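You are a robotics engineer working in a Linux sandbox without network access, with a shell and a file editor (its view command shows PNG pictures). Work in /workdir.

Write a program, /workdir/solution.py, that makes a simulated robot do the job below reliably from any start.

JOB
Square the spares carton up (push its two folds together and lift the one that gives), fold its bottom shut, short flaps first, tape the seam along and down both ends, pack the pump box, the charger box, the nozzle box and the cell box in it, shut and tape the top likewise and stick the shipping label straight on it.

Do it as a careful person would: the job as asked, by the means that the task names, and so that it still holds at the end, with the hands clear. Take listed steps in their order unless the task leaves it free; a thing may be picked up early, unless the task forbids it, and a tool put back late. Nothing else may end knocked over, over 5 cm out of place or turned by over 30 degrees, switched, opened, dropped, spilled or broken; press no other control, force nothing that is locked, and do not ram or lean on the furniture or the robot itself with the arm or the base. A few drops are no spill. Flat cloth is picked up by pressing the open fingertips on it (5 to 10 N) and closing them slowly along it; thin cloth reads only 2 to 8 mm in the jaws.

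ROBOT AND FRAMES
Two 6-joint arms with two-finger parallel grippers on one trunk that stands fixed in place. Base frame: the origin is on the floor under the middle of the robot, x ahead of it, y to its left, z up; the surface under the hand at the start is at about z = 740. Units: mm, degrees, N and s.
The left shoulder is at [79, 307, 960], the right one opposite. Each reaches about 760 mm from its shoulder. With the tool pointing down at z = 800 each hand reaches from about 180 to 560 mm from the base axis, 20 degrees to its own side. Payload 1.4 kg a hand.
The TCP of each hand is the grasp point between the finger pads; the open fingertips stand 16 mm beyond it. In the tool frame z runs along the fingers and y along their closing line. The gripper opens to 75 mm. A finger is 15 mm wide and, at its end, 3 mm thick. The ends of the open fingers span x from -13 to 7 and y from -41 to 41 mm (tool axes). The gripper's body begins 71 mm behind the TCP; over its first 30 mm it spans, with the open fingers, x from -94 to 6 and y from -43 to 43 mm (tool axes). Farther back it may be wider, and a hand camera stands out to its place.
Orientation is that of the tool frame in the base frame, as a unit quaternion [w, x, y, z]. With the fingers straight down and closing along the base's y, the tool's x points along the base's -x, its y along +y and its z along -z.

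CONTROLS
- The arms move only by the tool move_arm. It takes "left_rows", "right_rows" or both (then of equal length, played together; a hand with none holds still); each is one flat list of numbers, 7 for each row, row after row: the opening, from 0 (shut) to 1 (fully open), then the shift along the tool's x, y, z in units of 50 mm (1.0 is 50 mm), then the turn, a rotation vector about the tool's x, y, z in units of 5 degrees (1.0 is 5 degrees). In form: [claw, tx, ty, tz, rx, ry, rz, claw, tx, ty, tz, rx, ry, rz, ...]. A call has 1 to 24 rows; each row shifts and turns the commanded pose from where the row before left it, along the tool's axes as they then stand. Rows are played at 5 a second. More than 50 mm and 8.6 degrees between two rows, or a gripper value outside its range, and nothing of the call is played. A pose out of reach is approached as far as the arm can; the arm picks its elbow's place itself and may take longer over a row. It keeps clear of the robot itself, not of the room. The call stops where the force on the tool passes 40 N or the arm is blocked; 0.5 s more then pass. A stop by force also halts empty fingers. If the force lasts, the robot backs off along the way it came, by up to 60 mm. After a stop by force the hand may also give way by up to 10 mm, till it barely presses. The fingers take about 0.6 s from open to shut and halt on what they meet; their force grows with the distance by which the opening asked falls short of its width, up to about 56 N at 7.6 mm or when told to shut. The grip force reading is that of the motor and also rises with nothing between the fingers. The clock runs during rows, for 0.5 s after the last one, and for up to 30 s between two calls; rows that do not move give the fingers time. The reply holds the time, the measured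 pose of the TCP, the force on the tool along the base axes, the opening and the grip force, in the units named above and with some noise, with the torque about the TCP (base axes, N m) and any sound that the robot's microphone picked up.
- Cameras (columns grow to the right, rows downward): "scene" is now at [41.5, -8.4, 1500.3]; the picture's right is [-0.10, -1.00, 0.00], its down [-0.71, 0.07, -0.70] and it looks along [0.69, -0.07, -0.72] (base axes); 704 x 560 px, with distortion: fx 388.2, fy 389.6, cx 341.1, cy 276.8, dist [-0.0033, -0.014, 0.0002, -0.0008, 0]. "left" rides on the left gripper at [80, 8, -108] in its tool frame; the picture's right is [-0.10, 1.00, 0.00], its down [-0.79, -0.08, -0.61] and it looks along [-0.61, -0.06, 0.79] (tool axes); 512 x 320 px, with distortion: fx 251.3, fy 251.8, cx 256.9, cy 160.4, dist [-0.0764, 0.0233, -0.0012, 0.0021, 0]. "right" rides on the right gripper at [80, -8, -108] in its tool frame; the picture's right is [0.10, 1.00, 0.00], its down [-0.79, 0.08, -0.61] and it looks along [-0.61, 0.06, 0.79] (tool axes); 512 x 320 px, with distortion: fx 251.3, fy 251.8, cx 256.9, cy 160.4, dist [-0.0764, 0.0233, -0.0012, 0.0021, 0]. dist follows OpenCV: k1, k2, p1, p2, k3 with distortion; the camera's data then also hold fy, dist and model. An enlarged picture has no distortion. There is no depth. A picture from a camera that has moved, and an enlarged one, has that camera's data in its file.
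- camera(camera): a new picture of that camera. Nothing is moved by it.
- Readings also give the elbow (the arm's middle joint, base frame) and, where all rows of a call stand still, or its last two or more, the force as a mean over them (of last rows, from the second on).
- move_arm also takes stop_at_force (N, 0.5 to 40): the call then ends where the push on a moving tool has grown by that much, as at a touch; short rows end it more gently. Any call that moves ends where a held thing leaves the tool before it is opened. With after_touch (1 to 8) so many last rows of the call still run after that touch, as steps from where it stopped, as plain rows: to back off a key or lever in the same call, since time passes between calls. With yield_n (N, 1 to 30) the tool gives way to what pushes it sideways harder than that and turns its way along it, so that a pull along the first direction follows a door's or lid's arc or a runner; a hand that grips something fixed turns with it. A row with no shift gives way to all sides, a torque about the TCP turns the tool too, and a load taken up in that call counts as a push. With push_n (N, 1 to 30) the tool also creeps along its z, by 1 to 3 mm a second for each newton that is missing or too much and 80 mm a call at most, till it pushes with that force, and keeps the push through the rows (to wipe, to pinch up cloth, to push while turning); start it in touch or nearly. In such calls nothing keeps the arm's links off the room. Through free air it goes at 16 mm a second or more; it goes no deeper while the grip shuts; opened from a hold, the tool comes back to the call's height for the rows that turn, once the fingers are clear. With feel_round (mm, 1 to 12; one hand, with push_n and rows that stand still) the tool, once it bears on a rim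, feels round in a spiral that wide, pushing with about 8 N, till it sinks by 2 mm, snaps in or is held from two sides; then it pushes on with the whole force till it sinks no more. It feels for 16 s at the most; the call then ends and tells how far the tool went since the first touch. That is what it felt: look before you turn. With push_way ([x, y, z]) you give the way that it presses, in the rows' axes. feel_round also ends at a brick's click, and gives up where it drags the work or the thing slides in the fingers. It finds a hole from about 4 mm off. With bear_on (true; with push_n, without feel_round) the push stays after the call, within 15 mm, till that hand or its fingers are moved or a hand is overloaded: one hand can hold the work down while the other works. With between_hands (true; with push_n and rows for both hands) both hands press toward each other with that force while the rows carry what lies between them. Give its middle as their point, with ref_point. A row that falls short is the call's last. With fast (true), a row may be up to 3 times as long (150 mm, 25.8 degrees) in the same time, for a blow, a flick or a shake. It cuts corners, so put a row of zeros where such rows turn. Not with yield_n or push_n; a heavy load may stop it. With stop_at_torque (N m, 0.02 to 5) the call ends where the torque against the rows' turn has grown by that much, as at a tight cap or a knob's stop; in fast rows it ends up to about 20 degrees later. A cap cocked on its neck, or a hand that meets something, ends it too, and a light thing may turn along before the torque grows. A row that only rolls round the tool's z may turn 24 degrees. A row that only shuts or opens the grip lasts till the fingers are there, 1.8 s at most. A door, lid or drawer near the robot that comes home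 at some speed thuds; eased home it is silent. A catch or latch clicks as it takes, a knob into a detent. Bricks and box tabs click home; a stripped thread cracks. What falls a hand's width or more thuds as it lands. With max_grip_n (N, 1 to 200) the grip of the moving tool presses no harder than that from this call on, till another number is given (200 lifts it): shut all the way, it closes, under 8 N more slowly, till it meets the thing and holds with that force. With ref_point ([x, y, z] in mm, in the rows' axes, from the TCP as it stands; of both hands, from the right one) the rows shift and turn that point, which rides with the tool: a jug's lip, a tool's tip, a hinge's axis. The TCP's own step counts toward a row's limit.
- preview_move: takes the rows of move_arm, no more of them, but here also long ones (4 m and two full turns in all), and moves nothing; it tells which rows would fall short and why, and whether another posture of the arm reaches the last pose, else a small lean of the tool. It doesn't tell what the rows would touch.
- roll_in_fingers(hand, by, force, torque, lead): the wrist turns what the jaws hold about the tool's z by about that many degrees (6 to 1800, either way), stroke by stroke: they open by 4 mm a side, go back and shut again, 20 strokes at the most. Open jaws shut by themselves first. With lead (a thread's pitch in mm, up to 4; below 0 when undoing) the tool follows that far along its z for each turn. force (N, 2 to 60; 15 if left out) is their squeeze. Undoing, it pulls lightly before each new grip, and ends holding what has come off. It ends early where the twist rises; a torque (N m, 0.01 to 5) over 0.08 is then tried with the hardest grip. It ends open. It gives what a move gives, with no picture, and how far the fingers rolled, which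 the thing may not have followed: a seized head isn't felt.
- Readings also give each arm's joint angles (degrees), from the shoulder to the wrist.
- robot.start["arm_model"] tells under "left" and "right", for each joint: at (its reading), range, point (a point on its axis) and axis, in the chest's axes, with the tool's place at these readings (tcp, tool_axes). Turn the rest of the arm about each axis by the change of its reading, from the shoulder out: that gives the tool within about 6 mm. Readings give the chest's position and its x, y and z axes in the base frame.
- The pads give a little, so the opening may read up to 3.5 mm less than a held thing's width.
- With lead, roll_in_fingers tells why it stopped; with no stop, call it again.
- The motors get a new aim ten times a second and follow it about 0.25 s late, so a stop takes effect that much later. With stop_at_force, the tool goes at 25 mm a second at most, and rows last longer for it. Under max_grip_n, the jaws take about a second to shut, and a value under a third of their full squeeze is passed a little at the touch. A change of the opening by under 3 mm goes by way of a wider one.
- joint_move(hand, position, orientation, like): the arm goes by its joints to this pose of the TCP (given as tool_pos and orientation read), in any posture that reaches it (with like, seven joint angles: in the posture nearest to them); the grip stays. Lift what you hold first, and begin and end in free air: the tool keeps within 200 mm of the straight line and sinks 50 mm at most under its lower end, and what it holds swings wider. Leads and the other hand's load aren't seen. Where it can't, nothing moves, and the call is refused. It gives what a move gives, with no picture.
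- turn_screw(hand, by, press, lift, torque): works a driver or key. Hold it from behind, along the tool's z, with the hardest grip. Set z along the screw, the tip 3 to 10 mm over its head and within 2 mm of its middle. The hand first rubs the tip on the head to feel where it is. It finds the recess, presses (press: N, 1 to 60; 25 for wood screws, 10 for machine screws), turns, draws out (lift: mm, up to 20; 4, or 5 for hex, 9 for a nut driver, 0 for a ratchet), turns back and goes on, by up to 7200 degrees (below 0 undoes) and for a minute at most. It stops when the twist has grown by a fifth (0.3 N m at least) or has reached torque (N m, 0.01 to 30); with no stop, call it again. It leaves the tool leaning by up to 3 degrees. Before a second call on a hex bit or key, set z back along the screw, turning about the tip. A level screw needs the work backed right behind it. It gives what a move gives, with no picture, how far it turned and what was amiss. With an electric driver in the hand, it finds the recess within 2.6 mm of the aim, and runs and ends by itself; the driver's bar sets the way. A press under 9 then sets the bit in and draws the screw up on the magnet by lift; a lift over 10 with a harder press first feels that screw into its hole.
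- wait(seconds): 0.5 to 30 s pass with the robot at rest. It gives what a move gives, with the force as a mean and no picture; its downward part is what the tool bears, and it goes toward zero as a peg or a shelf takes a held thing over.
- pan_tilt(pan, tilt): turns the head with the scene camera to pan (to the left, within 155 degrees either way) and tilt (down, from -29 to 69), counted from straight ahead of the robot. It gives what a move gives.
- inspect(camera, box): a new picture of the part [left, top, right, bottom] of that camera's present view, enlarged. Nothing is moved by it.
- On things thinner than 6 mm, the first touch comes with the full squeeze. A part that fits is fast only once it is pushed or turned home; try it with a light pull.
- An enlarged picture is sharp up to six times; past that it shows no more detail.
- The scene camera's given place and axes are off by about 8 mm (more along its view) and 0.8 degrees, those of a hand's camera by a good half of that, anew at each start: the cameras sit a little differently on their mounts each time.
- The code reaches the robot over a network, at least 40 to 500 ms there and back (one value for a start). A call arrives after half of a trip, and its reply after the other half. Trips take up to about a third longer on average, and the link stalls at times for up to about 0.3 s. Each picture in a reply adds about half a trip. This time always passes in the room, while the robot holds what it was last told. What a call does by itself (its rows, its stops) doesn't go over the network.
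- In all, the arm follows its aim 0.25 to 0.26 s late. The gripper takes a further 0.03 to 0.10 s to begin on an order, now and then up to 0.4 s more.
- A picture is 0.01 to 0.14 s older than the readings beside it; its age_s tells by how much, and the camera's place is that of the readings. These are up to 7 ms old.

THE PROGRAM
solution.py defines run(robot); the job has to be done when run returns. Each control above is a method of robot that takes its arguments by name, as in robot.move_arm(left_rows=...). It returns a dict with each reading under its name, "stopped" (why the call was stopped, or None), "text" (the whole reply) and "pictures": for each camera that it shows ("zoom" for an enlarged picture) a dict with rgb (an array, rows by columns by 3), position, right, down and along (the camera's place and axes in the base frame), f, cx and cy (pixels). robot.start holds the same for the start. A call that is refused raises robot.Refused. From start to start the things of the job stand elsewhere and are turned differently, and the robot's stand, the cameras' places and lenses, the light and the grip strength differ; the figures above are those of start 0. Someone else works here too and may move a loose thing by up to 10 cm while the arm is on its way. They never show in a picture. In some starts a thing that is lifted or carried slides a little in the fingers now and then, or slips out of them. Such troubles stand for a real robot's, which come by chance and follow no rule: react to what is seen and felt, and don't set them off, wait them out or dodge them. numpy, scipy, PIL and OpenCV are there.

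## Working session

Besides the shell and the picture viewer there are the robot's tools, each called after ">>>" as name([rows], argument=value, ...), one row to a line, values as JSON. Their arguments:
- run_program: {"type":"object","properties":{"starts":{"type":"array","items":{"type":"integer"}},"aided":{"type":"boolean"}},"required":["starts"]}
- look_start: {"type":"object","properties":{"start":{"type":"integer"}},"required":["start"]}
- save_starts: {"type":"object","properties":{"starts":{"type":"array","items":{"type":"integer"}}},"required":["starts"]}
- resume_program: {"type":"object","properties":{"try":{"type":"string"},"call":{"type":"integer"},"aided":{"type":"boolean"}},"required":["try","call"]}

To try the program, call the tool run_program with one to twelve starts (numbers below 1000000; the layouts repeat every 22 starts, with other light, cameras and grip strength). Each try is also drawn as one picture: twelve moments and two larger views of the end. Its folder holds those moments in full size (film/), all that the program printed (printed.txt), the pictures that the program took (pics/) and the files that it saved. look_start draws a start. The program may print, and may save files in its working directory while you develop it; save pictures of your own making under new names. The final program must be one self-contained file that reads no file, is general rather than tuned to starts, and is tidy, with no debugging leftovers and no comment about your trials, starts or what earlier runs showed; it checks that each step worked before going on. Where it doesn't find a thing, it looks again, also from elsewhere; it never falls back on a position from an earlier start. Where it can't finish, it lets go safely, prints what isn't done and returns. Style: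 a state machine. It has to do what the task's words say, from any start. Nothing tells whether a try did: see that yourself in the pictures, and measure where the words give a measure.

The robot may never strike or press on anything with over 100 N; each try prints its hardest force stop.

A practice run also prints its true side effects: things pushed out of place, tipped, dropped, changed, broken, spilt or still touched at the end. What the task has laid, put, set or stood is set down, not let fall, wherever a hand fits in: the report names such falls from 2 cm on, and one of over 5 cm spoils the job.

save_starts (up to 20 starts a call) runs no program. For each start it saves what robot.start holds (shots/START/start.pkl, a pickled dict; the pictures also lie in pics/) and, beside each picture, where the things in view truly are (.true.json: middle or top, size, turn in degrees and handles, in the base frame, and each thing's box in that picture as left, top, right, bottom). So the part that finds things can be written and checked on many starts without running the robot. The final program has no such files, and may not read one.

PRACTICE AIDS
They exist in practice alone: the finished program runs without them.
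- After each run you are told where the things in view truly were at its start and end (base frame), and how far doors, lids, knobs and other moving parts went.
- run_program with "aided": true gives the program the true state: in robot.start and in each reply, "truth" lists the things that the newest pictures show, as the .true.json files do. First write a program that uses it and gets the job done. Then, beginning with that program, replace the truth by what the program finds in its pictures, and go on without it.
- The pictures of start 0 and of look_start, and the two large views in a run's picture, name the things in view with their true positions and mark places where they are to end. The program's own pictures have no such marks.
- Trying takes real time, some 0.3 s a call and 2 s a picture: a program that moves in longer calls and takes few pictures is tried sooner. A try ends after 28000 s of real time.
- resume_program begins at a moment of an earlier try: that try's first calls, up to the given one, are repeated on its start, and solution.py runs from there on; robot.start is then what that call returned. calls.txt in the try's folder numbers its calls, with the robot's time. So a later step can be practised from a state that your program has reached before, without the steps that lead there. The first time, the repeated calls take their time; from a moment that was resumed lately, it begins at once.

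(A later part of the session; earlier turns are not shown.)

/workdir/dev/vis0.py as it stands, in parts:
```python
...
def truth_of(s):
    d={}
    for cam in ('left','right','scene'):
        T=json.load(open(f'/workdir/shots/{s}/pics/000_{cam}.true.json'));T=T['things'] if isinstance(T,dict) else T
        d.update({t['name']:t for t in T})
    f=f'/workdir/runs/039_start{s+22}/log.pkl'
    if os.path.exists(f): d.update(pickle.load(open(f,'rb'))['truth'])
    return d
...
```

```bash
cd /workdir; cat dev/t33.py dev/vis0.py dev/off0.py dev/t30.py dev/x_cal.py; ls runs | tail -30
```

```text
exec(open('/workdir/dev/vis0.py').read())
import time
def ideal(p):
    K=np.array([[p['f'],0,p['cx']],[0,p.get('fy',p['f']),p['cy']],[0,0,1]]);K2=np.array([[600,0,(p['cx']-130)*600/p['f']],[0,600,(p['cy']-130)*600/p['f']],[0,0,1]])
    m=cv2.initUndistortRectifyMap(K,np.array(p.get('dist',[0]*5),float),None,K2,(704,560),cv2.CV_32FC1)
    return dict(p,rgb=cv2.remap(p['rgb'],*m,cv2.INTER_CUBIC),f=600,cx=K2[0,2],cy=K2[1,2])
def draw(im,v,solids,col=(255,255,0)):
    for s in solids: cv2.polylines(im,[cv2.convexHull((v.pixels(s)*16).astype(np.int32))],True,col,1,cv2.LINE_AA,4)
if __name__=='__main__':
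  out=[]
  for s in range(22,33):
    T=truth_of(s-22);p=ideal(loadpic(sorted(glob.glob(f'/workdir/runs/039_start{s}/pics/*scene.png'))[-1]));t0=time.time()
    v=View(p,np.zeros(6),None);im=p['rgb'].copy();o=['%d tone %.2f %.2f'%(s,*v.tone[:2])]
    def rep(n,c,yaw,sure,t,dy=0,per=180): o.append('%s %.2f'%(n,sure)+(' (%.0f %.0f %.0f)'%(*(c[:2]-vec(*T[t]['centre'][:2])),wrap(yaw-T[t]['yaw']-dy,per)) if t in T else ''))
    for n in BOX_SIZES:
        b,su=v.find_box(n);rep(n[:3],b.centre,heading(b.axes[:,0]),su,n+' box');draw(im,v,[box_corners(b)])
    g,su=v.find_gun();rep('gun',g.centre,g.yaw,su,'red tape gun',0,360);draw(im,v,gun_red_parts(g.centre,g.axes))
    l,su=v.find_label();rep('lab',l.centre,heading(l.axes[:,0]),su,'shipping label',90,360);draw(im,v,[box_corners(l),box_corners(feeder_block(l))])
    f,su=v.find_leaflet();rep('leaf',vec(*f)+(96,0,0),f[2],su,'carton leaflet',90);draw(im,v,[box_corners(leaflet_blocks(*f)[0])])
    c,su=v.find_tube(Tube(430,-60,0,0),True);rep('tube',c.foot,c.yaw,su,'spares carton',90);draw(im,v,c.sheets());o.append('ang %.1f %.1fs'%(c.angle,time.time()-t0))
    print(' '.join(o));out.append(cv2.resize(im[60:460,30:630],None,fx=.85,fy=.85,interpolation=cv2.INTER_AREA))
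  out.append(out[0]*0);cv2.imwrite('/tmp/m.png',np.vstack([np.hstack(out[i:i+3]) for i in(0,3,6,9)])[...,::-1])
exec(open('/workdir/dev/off0.py').read())
def loadpic(f):
    d=json.load(open(f.replace('.png','.json')));d['rgb']=cv2.imread(f)[...,::-1].copy();return d
def truth_of(s):
    d={}
    for cam in ('left','right','scene'):
        T=json.load(open(f'/workdir/shots/{s}/pics/000_{cam}.true.json'));T=T['things'] if isinstance(T,dict) else T
        d.update({t['name']:t for t in T})
    f=f'/workdir/runs/039_start{s+22}/log.pkl'
    if os.path.exists(f): d.update(pickle.load(open(f,'rb'))['truth'])
    return d
def px(p,P):
    d=(np.asarray(P,float)-p['position'])@np.array([p['right'],p['down'],p['along']]).T;return d[...,:2]/d[...,2:]*p['f']+(p['cx'],p['cy'])
import glob,pickle,json,sys,os
exec(''.join(open(f).read() for f in sorted(glob.glob('/workdir/src/[0-9]*.py'))))
np.set_printoptions(precision=1,suppress=True,linewidth=190)
exec(open('/workdir/dev/off0.py').read())
A=[Arm('left'),Arm('right')]
C0=vec(36,-17,1494);R0=np.array([[-0.2096,-0.9778,0.0],[-0.7499,0.1607,-0.6417],[0.6274,-0.1345,-0.767]])
sig=np.r_[6,6,8,.6,.6,.6,[1.2]*6,[4]*3,[.4]*3,[1.2]*6,[4]*3,[.4]*3]
def cam(x): return C0+x[:3],R0@rotation_of(x[3:6])
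def tip(x,k,q):
    y=x[6+12*k:18+12*k];p,R=A[k].pose(q+y[:6]);return (p+R@FINGERTIP-A[k].base)@rotation_of(y[9:]).T+A[k].base+y[6:9]
def proj(x,p):
    c,R=cam(x);d=R@(p-c);return d[:2]/d[2]*800
def post(k,p,pitch,bend,roll):
    a=A[k];R=yawed(heading(p-a.base))@turn(LEFT,pitch)@yawed(-a.side*bend)@turn(AHEAD,-a.side*roll)@LEVEL
    return a.joints(p-R@FINGERTIP,R)
def jac(f):
    z=np.zeros(len(sig));f0=f(z);return np.array([(f(z+np.eye(len(sig))[i]*sig[i]*.01)-f0)/.01 for i in range(len(sig))]).T
tests=[(0,(450,200,760),90,0,0),(0,(620,200,760),55,0,0),(1,(330,50,760),90,0,-30),(1,(420,-150,760),90,0,70),(0,(420,-20,830),10,50,0),(1,(420,-280,830),15,70,0),(1,(420,-150,930),20,60,90),(0,(420,-70,930),60,30,0),(1,(520,-520,760),70,0,0),(0,(720,100,815),12,0,90)]
def err(x,t):
    k,p=t[0],vec(*t[1]);q=post(k,p,*t[2:]);P=tip(x,k,q);u=proj(x,p);d=R0.T@np.r_[u/800,1];s=C0+d*(p[2]-C0[2])/d[2];return P+s-2*p
Jt=[jac(lambda x:err(x,t)) for t in tests]
def design(name,S,touch=(),carton=False,noise=1.0):
    rows=[np.eye(len(sig))]
    for k in(0,1):
        for s in S:
            p=vec(s[0],s[1]*A[k].side-60,s[2]);q=post(k,p,*s[3:])
            rows.append(jac(lambda x:proj(x,tip(x,k,q)))/noise)
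        for s in touch:
            p=vec(s[0],s[1]*A[k].side-60,740);q=post(k,p,*s[2:]);rows.append(jac(lambda x:np.r_[proj(x,tip(x,k,q)),tip(x,k,q)[2]])/noise)
    if carton:
        P=np.array([[420+a*137,-130+b*208,745] for a in(-1,1) for b in(-1,1)],float)
        def f(x):
            c,R=cam(x);o=[]
            for p in P:
                d=R0.T@np.r_[proj(x,p)/800,1];o.append(C0+d*(745-C0[2])/d[2])
            return pdist(np.array(o))
        rows.append(jac(f)/0.6)
    J=np.vstack(rows);cov=np.linalg.inv(J.T@J)
    e=np.array([np.sqrt(np.diag(j@cov@j.T)) for j in Jt]);print('%-22s'%name,'mean xyz',e.mean(0),'each',np.linalg.norm(e,axis=1))
from scipy.spatial.distance import pdist
S4=[(400,250,830,70,0,0),(420,60,900,20,55,80),(520,150,850,45,20,-60),(330,0,820,85,0,70)]
S8=S4+[(560,380,860,30,0,90),(400,130,1000,10,45,0),(300,330,830,90,20,-60),(480,-60,850,30,10,0)]
S12=S8+[(400,200,1050,30,40,-80),(330,100,810,50,60,0),(450,420,820,60,-30,0),(440,0,960,50,20,90)]
T1=[(400,280,60,20,0)];T2=T1+[(330,60,45,20,0)]
design('none',[])
for n,S in(('4',S4),('8',S8),('12',S12)):
    design(n,S);design(n+' carton',S,carton=True);design(n+' touch1',S,T1);design(n+' touch2',S,T2);design(n+' carton touch1',S,T1,True)
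def cal(self):
    A=self.right;name='pump';box=self.lying[name]=self.eyes.box(name,self.lying[name])
    grip=min(self.packing_grips(name),key=lambda g:self.grip_cost(A,name,box,g));self.take(A,name,grip)
    rng=np.random.default_rng(1);log=[];blocks=self.room()+self.carton.blocks()
    while len(log)<60:
        p=vec(rng.uniform(280,520),rng.uniform(-420,60),rng.uniform(830,1050))
        R=yawed(heading(p-A.base))@turn(LEFT,rng.uniform(15,105))@yawed(rng.uniform(-70,70)*rng.integers(0,2)+rng.normal()*8)@turn(AHEAD,rng.uniform(-112,112))@LEVEL
        q=A.joints(p,R)
        if A.cost(q[None],q[None],blocks,opening=36)[0]>.25 or np.abs(q-A.told).max()>110: continue
        try: self.travel(A,q)
        except Trouble: continue
        prev=A.told;t=self.body.robot.truth['pump box']
        log.append((A.read.copy(),A.told.copy(),dict(t),t['at']==self.body.robot.t))
        if len(log)%3==0:
            self.body.move({A:A.told+rng.choice([-6,6],6)*vec(.3,.3,.3,1,1,1)},settle=0);self.body.move({A:prev});t=self.body.robot.truth['pump box'];log.append((A.read.copy(),A.told.copy(),dict(t),t['at']==self.body.robot.t))
    pickle.dump(log,open('cal.pkl','wb'));print(log[0],sum(l[3] for l in log))
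DevJob.cal=cal
039_start26
039_start27
039_start28
039_start29
039_start30
039_start31
039_start32
040_start18
041_start18
042_start18
043_start18
044_start18
045_start18
046_start18
047_start18
048_start18
049_start18
050_start18
051_start18
052_start18
053_start18
054_start18
055_start18
056_start18
057_start18
058_start18
059_start18
060_start18
061_start18
062_start18
```

View /workdir/start0/pics/000_scene.png

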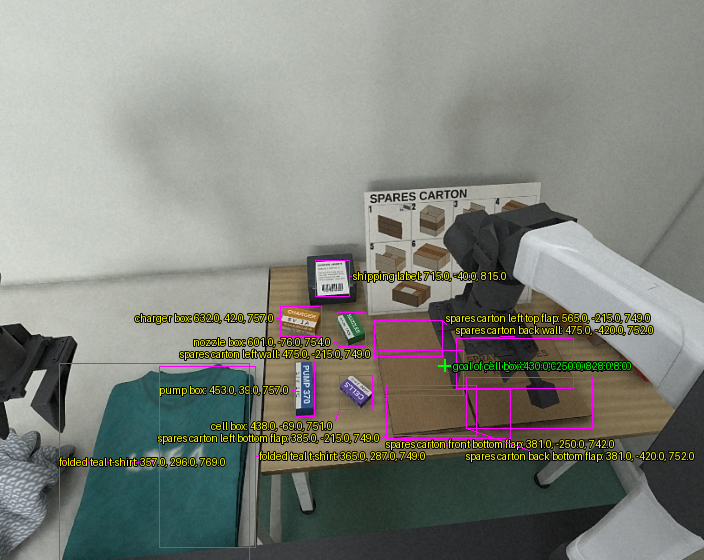

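```bash
cd /workdir; export OMP_NUM_THREADS=1 OPENBLAS_NUM_THREADS=1; python3 dev/t33.py; python3 - <<'E'
import json,pickle,os
exec(open('/workdir/dev/vis0.py').read())
for s in range(22):
    T=truth_of(s);print(s,{k:v['centre'] for k,v in T.items() if not k.startswith('spares') and 'box' not in k and 'centre' in v and k not in('shipping label','red tape gun')})
E
```

```text
22 tone -0.01 0.02 pum 0.36 (-5 -6 -1) cha 0.68 (-69 -663 -28) noz 0.76 (-4 -6 0) cel 0.68 (-4 -5 0) gun 0.88 (28 -15 69) lab 1.00 (-8 -4 -0) leaf 0.57 (-6 -0 0) tube 0.95 (-3 -6 1) ang 0.3 2.1s
23 tone 0.01 0.02 pum 0.46 (1 1 -1) cha 0.65 (56 -612 27) noz 0.72 (4 2 0) cel 0.75 (1 3 -0) gun 0.89 (-1 4 2) lab 1.00 (2 -1 0) leaf 0.60 (-2 3 -0) tube 0.95 (2 -0 -0) ang 0.0 2.1s
24 tone 0.01 -0.01 pum 0.16 (6 -7 1) cha 0.67 (44 -546 37) noz 0.74 (5 -7 0) cel 0.39 (5 -6 6) gun 0.81 (11 -2 -1) lab 1.00 (5 -6 -1) leaf 0.60 (7 -6 0) tube 0.87 (9 -7 -0) ang 0.0 2.0s
25 tone 0.03 -0.02 pum 0.37 (1 -12 0) cha 0.71 (-46 -623 43) noz 0.77 (2 -13 0) cel 0.77 (2 -13 -0) gun 0.88 (6 -16 2) lab 1.00 (3 -14 -1) leaf 0.59 (5 -17 0) tube 0.92 (3 -16 -0) ang 0.2 2.1s
26 tone 0.01 -0.01 pum 0.18 (-0 20 -2) cha 0.59 (41 -609 -30) noz 0.79 (-4 19 0) cel 0.69 (-2 21 -1) gun 0.82 (-8 33 2) lab 1.00 (-4 17 1) leaf 0.56 (-8 25 -1) tube 0.68 (-1 19 -1) ang 0.0 2.3s
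27 tone -0.00 -0.00 pum 0.38 (2 -2 1) cha 0.75 (82 -577 29) noz 0.48 (5 -1 1) cel 0.53 (6 -0 1) gun 0.86 (6 1 0) lab 1.00 (3 -3 -1) leaf 0.63 (3 3 -0) tube 0.92 (7 -2 0) ang 0.3 2.0s
28 tone -0.03 -0.01 pum 0.76 (-14 0 1) cha 0.73 (-66 -658 82) noz 0.76 (-14 1 0) cel 0.80 (-15 1 1) gun 0.88 (-8 1 2) lab 1.00 (-16 1 1) leaf 0.61 (-14 1 -0) tube 0.94 (-11 -2 1) ang 0.0 2.0s
29 tone -0.01 0.00 pum 0.29 (10 5 0) cha 0.68 (57 -640 59) noz 0.78 (7 6 0) cel 0.74 (8 4 1) gun 0.84 (4 23 1) lab 0.99 (4 4 -0) leaf 0.55 (3 8 -0) tube 0.84 (9 11 0) ang 0.0 1.8s
30 tone -0.00 0.02 pum 0.68 (-12 5 0) cha 0.72 (30 -576 -67) noz 0.82 (-9 6 -1) cel 0.79 (-9 5 0) gun 0.92 lab 1.00 (-5 6 -1) leaf 0.58 (-6 1 0) tube 0.95 (-10 -1 0) ang 3.2 1.9s
31 tone 0.05 -0.04 pum 0.58 (-7 31 2) cha 0.68 (27 -543 35) noz 0.75 (-5 27 1) cel 0.75 (-10 30 2) gun 0.82 (2 60 3) lab 1.00 (-14 35 2) leaf 0.58 (-7 41 1) tube 0.76 (-1 34 2) ang 0.0 2.2s
32 tone -0.08 0.03 pum 0.59 (5 -12 -0) cha 0.58 (-101 -605 -71) noz 0.62 (5 -10 -2) cel 0.74 (4 -7 -2) gun 0.79 (1 8 1) lab 0.98 (-1 -16 1) leaf 0.57 (-3 -7 -1) tube 0.86 (4 -6 -0) ang 0.0 2.0s
0 {'folded teal t-shirt': [357.0, 296.0, 769.0], 'label feeder': [741.0, -40.0, 777.0], 'carton leaflet': [739.0, -335.0, 873.0]}
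1 {'folded teal t-shirt': [315.0, 437.0, 749.0], 'label feeder': [709.0, 119.0, 777.0], 'carton leaflet': [682.0, -189.0, 873.0]}
2 {'folded teal t-shirt': [365.0, 337.0, 749.0], 'label feeder': [741.0, 10.0, 777.0], 'carton leaflet': [739.0, -285.0, 873.0]}
3 {'folded teal t-shirt': [365.0, 337.0, 749.0], 'label feeder': [741.0, 10.0, 777.0], 'carton leaflet': [739.0, -285.0, 873.0]}
4 {'carton leaflet': [635.0, -226.0, 873.0], 'folded teal t-shirt': [265.0, 387.0, 749.0], 'label feeder': [634.0, 102.0, 777.0]}
5 {'folded teal t-shirt': [415.0, 387.0, 749.0], 'label feeder': [815.0, 114.0, 777.0], 'carton leaflet': [782.0, -191.0, 873.0]}
6 {'folded teal t-shirt': [415.0, 437.0, 749.0], 'label feeder': [771.0, 178.0, 777.0], 'carton leaflet': [774.0, -174.0, 873.0]}
7 {'folded teal t-shirt': [365.0, 387.0, 749.0], 'label feeder': [726.0, 123.0, 777.0], 'carton leaflet': [741.0, -226.0, 873.0]}
8 {'folded teal t-shirt': [365.0, 287.0, 749.0], 'label feeder': [757.0, 33.0, 777.0], 'carton leaflet': [744.0, -315.0, 873.0]}
9 {'folded teal t-shirt': [415.0, 337.0, 749.0], 'label feeder': [799.0, 65.0, 777.0], 'carton leaflet': [797.0, -288.0, 873.0]}
10 {'folded teal t-shirt': [365.0, 437.0, 749.0], 'label feeder': [734.0, 194.0, 777.0], 'carton leaflet': [743.0, -167.0, 873.0]}
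11 {'folded teal t-shirt': [365.0, 487.0, 749.0]}
12 {'folded teal t-shirt': [365.0, 487.0, 749.0]}
13 {'folded teal t-shirt': [365.0, 387.0, 749.0]}
14 {'folded teal t-shirt': [365.0, 387.0, 749.0]}
15 {'folded teal t-shirt': [365.0, 337.0, 749.0]}
16 {'folded teal t-shirt': [365.0, 337.0, 749.0]}
17 {'carton leaflet': [629.0, -168.0, 873.0]}
18 {'folded teal t-shirt': [307.0, 496.0, 769.0]}
19 {'folded teal t-shirt': [307.0, 346.0, 769.0]}
20 {'folded teal t-shirt': [365.0, 337.0, 749.0]}
21 {'folded teal t-shirt': [415.0, 437.0, 749.0]}
```

```bash
cd /workdir; ls runs/039_start22 runs/039_start22/pics; python3 - <<'E'
import pickle
d=pickle.load(open('/workdir/runs/039_start22/log.pkl','rb'))
for k,v in d.items():
    print(k,type(v),len(v))
    if k!='truth': print(str(v[0])[:900])
E
head -30 runs/062_start18/calls.txt | cut -c1-200
```

```text
runs/039_start22:
calls.txt
film
film.png
log.pkl
pics
printed.txt
solution.py

runs/039_start22/pics:
000_left.json
000_left.png
000_right.json
000_right.png
000_scene.json
000_scene.png
004_scene.json
004_scene.png
005_zoom.json
005_zoom.png
006_zoom.json
006_zoom.png
008_zoom.json
008_zoom.png
009_zoom.json
009_zoom.png
012_zoom.json
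012_zoom.png
013_zoom.json
013_zoom.png
016_zoom.json
016_zoom.png
017_zoom.json
017_zoom.png
021_scene.json
021_scene.png
022_zoom.json
022_zoom.png
023_zoom.json
023_zoom.png
024_zoom.json
024_zoom.png
log <class 'list'> 21
{'stopped': None, 'text': 't: 0.0\nleft_tool_pos: [296.1, 406.1, 953.2]\nleft_orientation: [-0.002, 0.0, 1.0, 0.006]\nleft_contact_force: [0.0, -0.1, -0.4]\nleft_wrist_torque: [0.02, 0.01, 0.02]\nleft_grip_width: 75.0\nleft_grasp_force: 0.0\nleft_joint angles: [-20.4, 6.2, 0.0, 104.1, 69.6, 90.7, -20.4]\nleft_elbow: [105.9, 317.1, 1221.9]\nright_tool_pos: [300.7, -255.1, 955.6]\nright_orientation: [-0.001, 0.001, 1.0, 0.002]\nright_contact_force: [0.0, 0.2, -0.3]\nright_wrist_torque: [-0.02, -0.01, 0.0]\nright_grip_width: 75.0\nright_grasp_force: 0.0\nright_joint angles: [8.8, 3.9, 0.0, 106.2, 70.1, 89.8, 8.9]\nright_elbow: [97.1, -294.0, 1223.0]\nchest position: [0.0, -0.1, 959.9]\nchest axes: [[1.0, 0.0, 0.0], [0.0, 1.0, 0.0], [0.0, 0.0, 1.0]]\nhead pan, tilt: [-5.8, 52.6]', 't': 0.0, 'left_tool_pos': [296.1, 406.1, 953.2], 'left_orientation': [-0.002, 0.0, 1.0, 0.006], 'left_contact_f
1 0.8 s move_arm
2 1.6 s joint_move
3 2.4 s joint_move
4 3.5 s pan_tilt
5 8.1 s move_arm
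6 8.2 s camera
7 8.3 s camera
8 8.4 s inspect
9 13.6 s move_arm
10 17.1 s move_arm
11 18.3 s move_arm
12 20.7 s move_arm
13 22.3 s move_arm
14 23.9 s move_arm
15 26.4 s move_arm
16 29.0 s move_arm
17 30.4 s move_arm
18 31.8 s move_arm
19 33.2 s move_arm
20 34.6 s move_arm
21 36.0 s move_arm
22 37.3 s move_arm
23 39.5 s move_arm
24 44.1 s wait
25 47.1 s move_arm
26 49.1 s move_arm
27 54.0 s move_arm
28 57.6 s move_arm
29 57.7 s camera
30 57.8 s inspectTraceback (most recent call last):
  File "<stdin>", line 4, in <module>
TypeError: object of type 'int' has no len()
```

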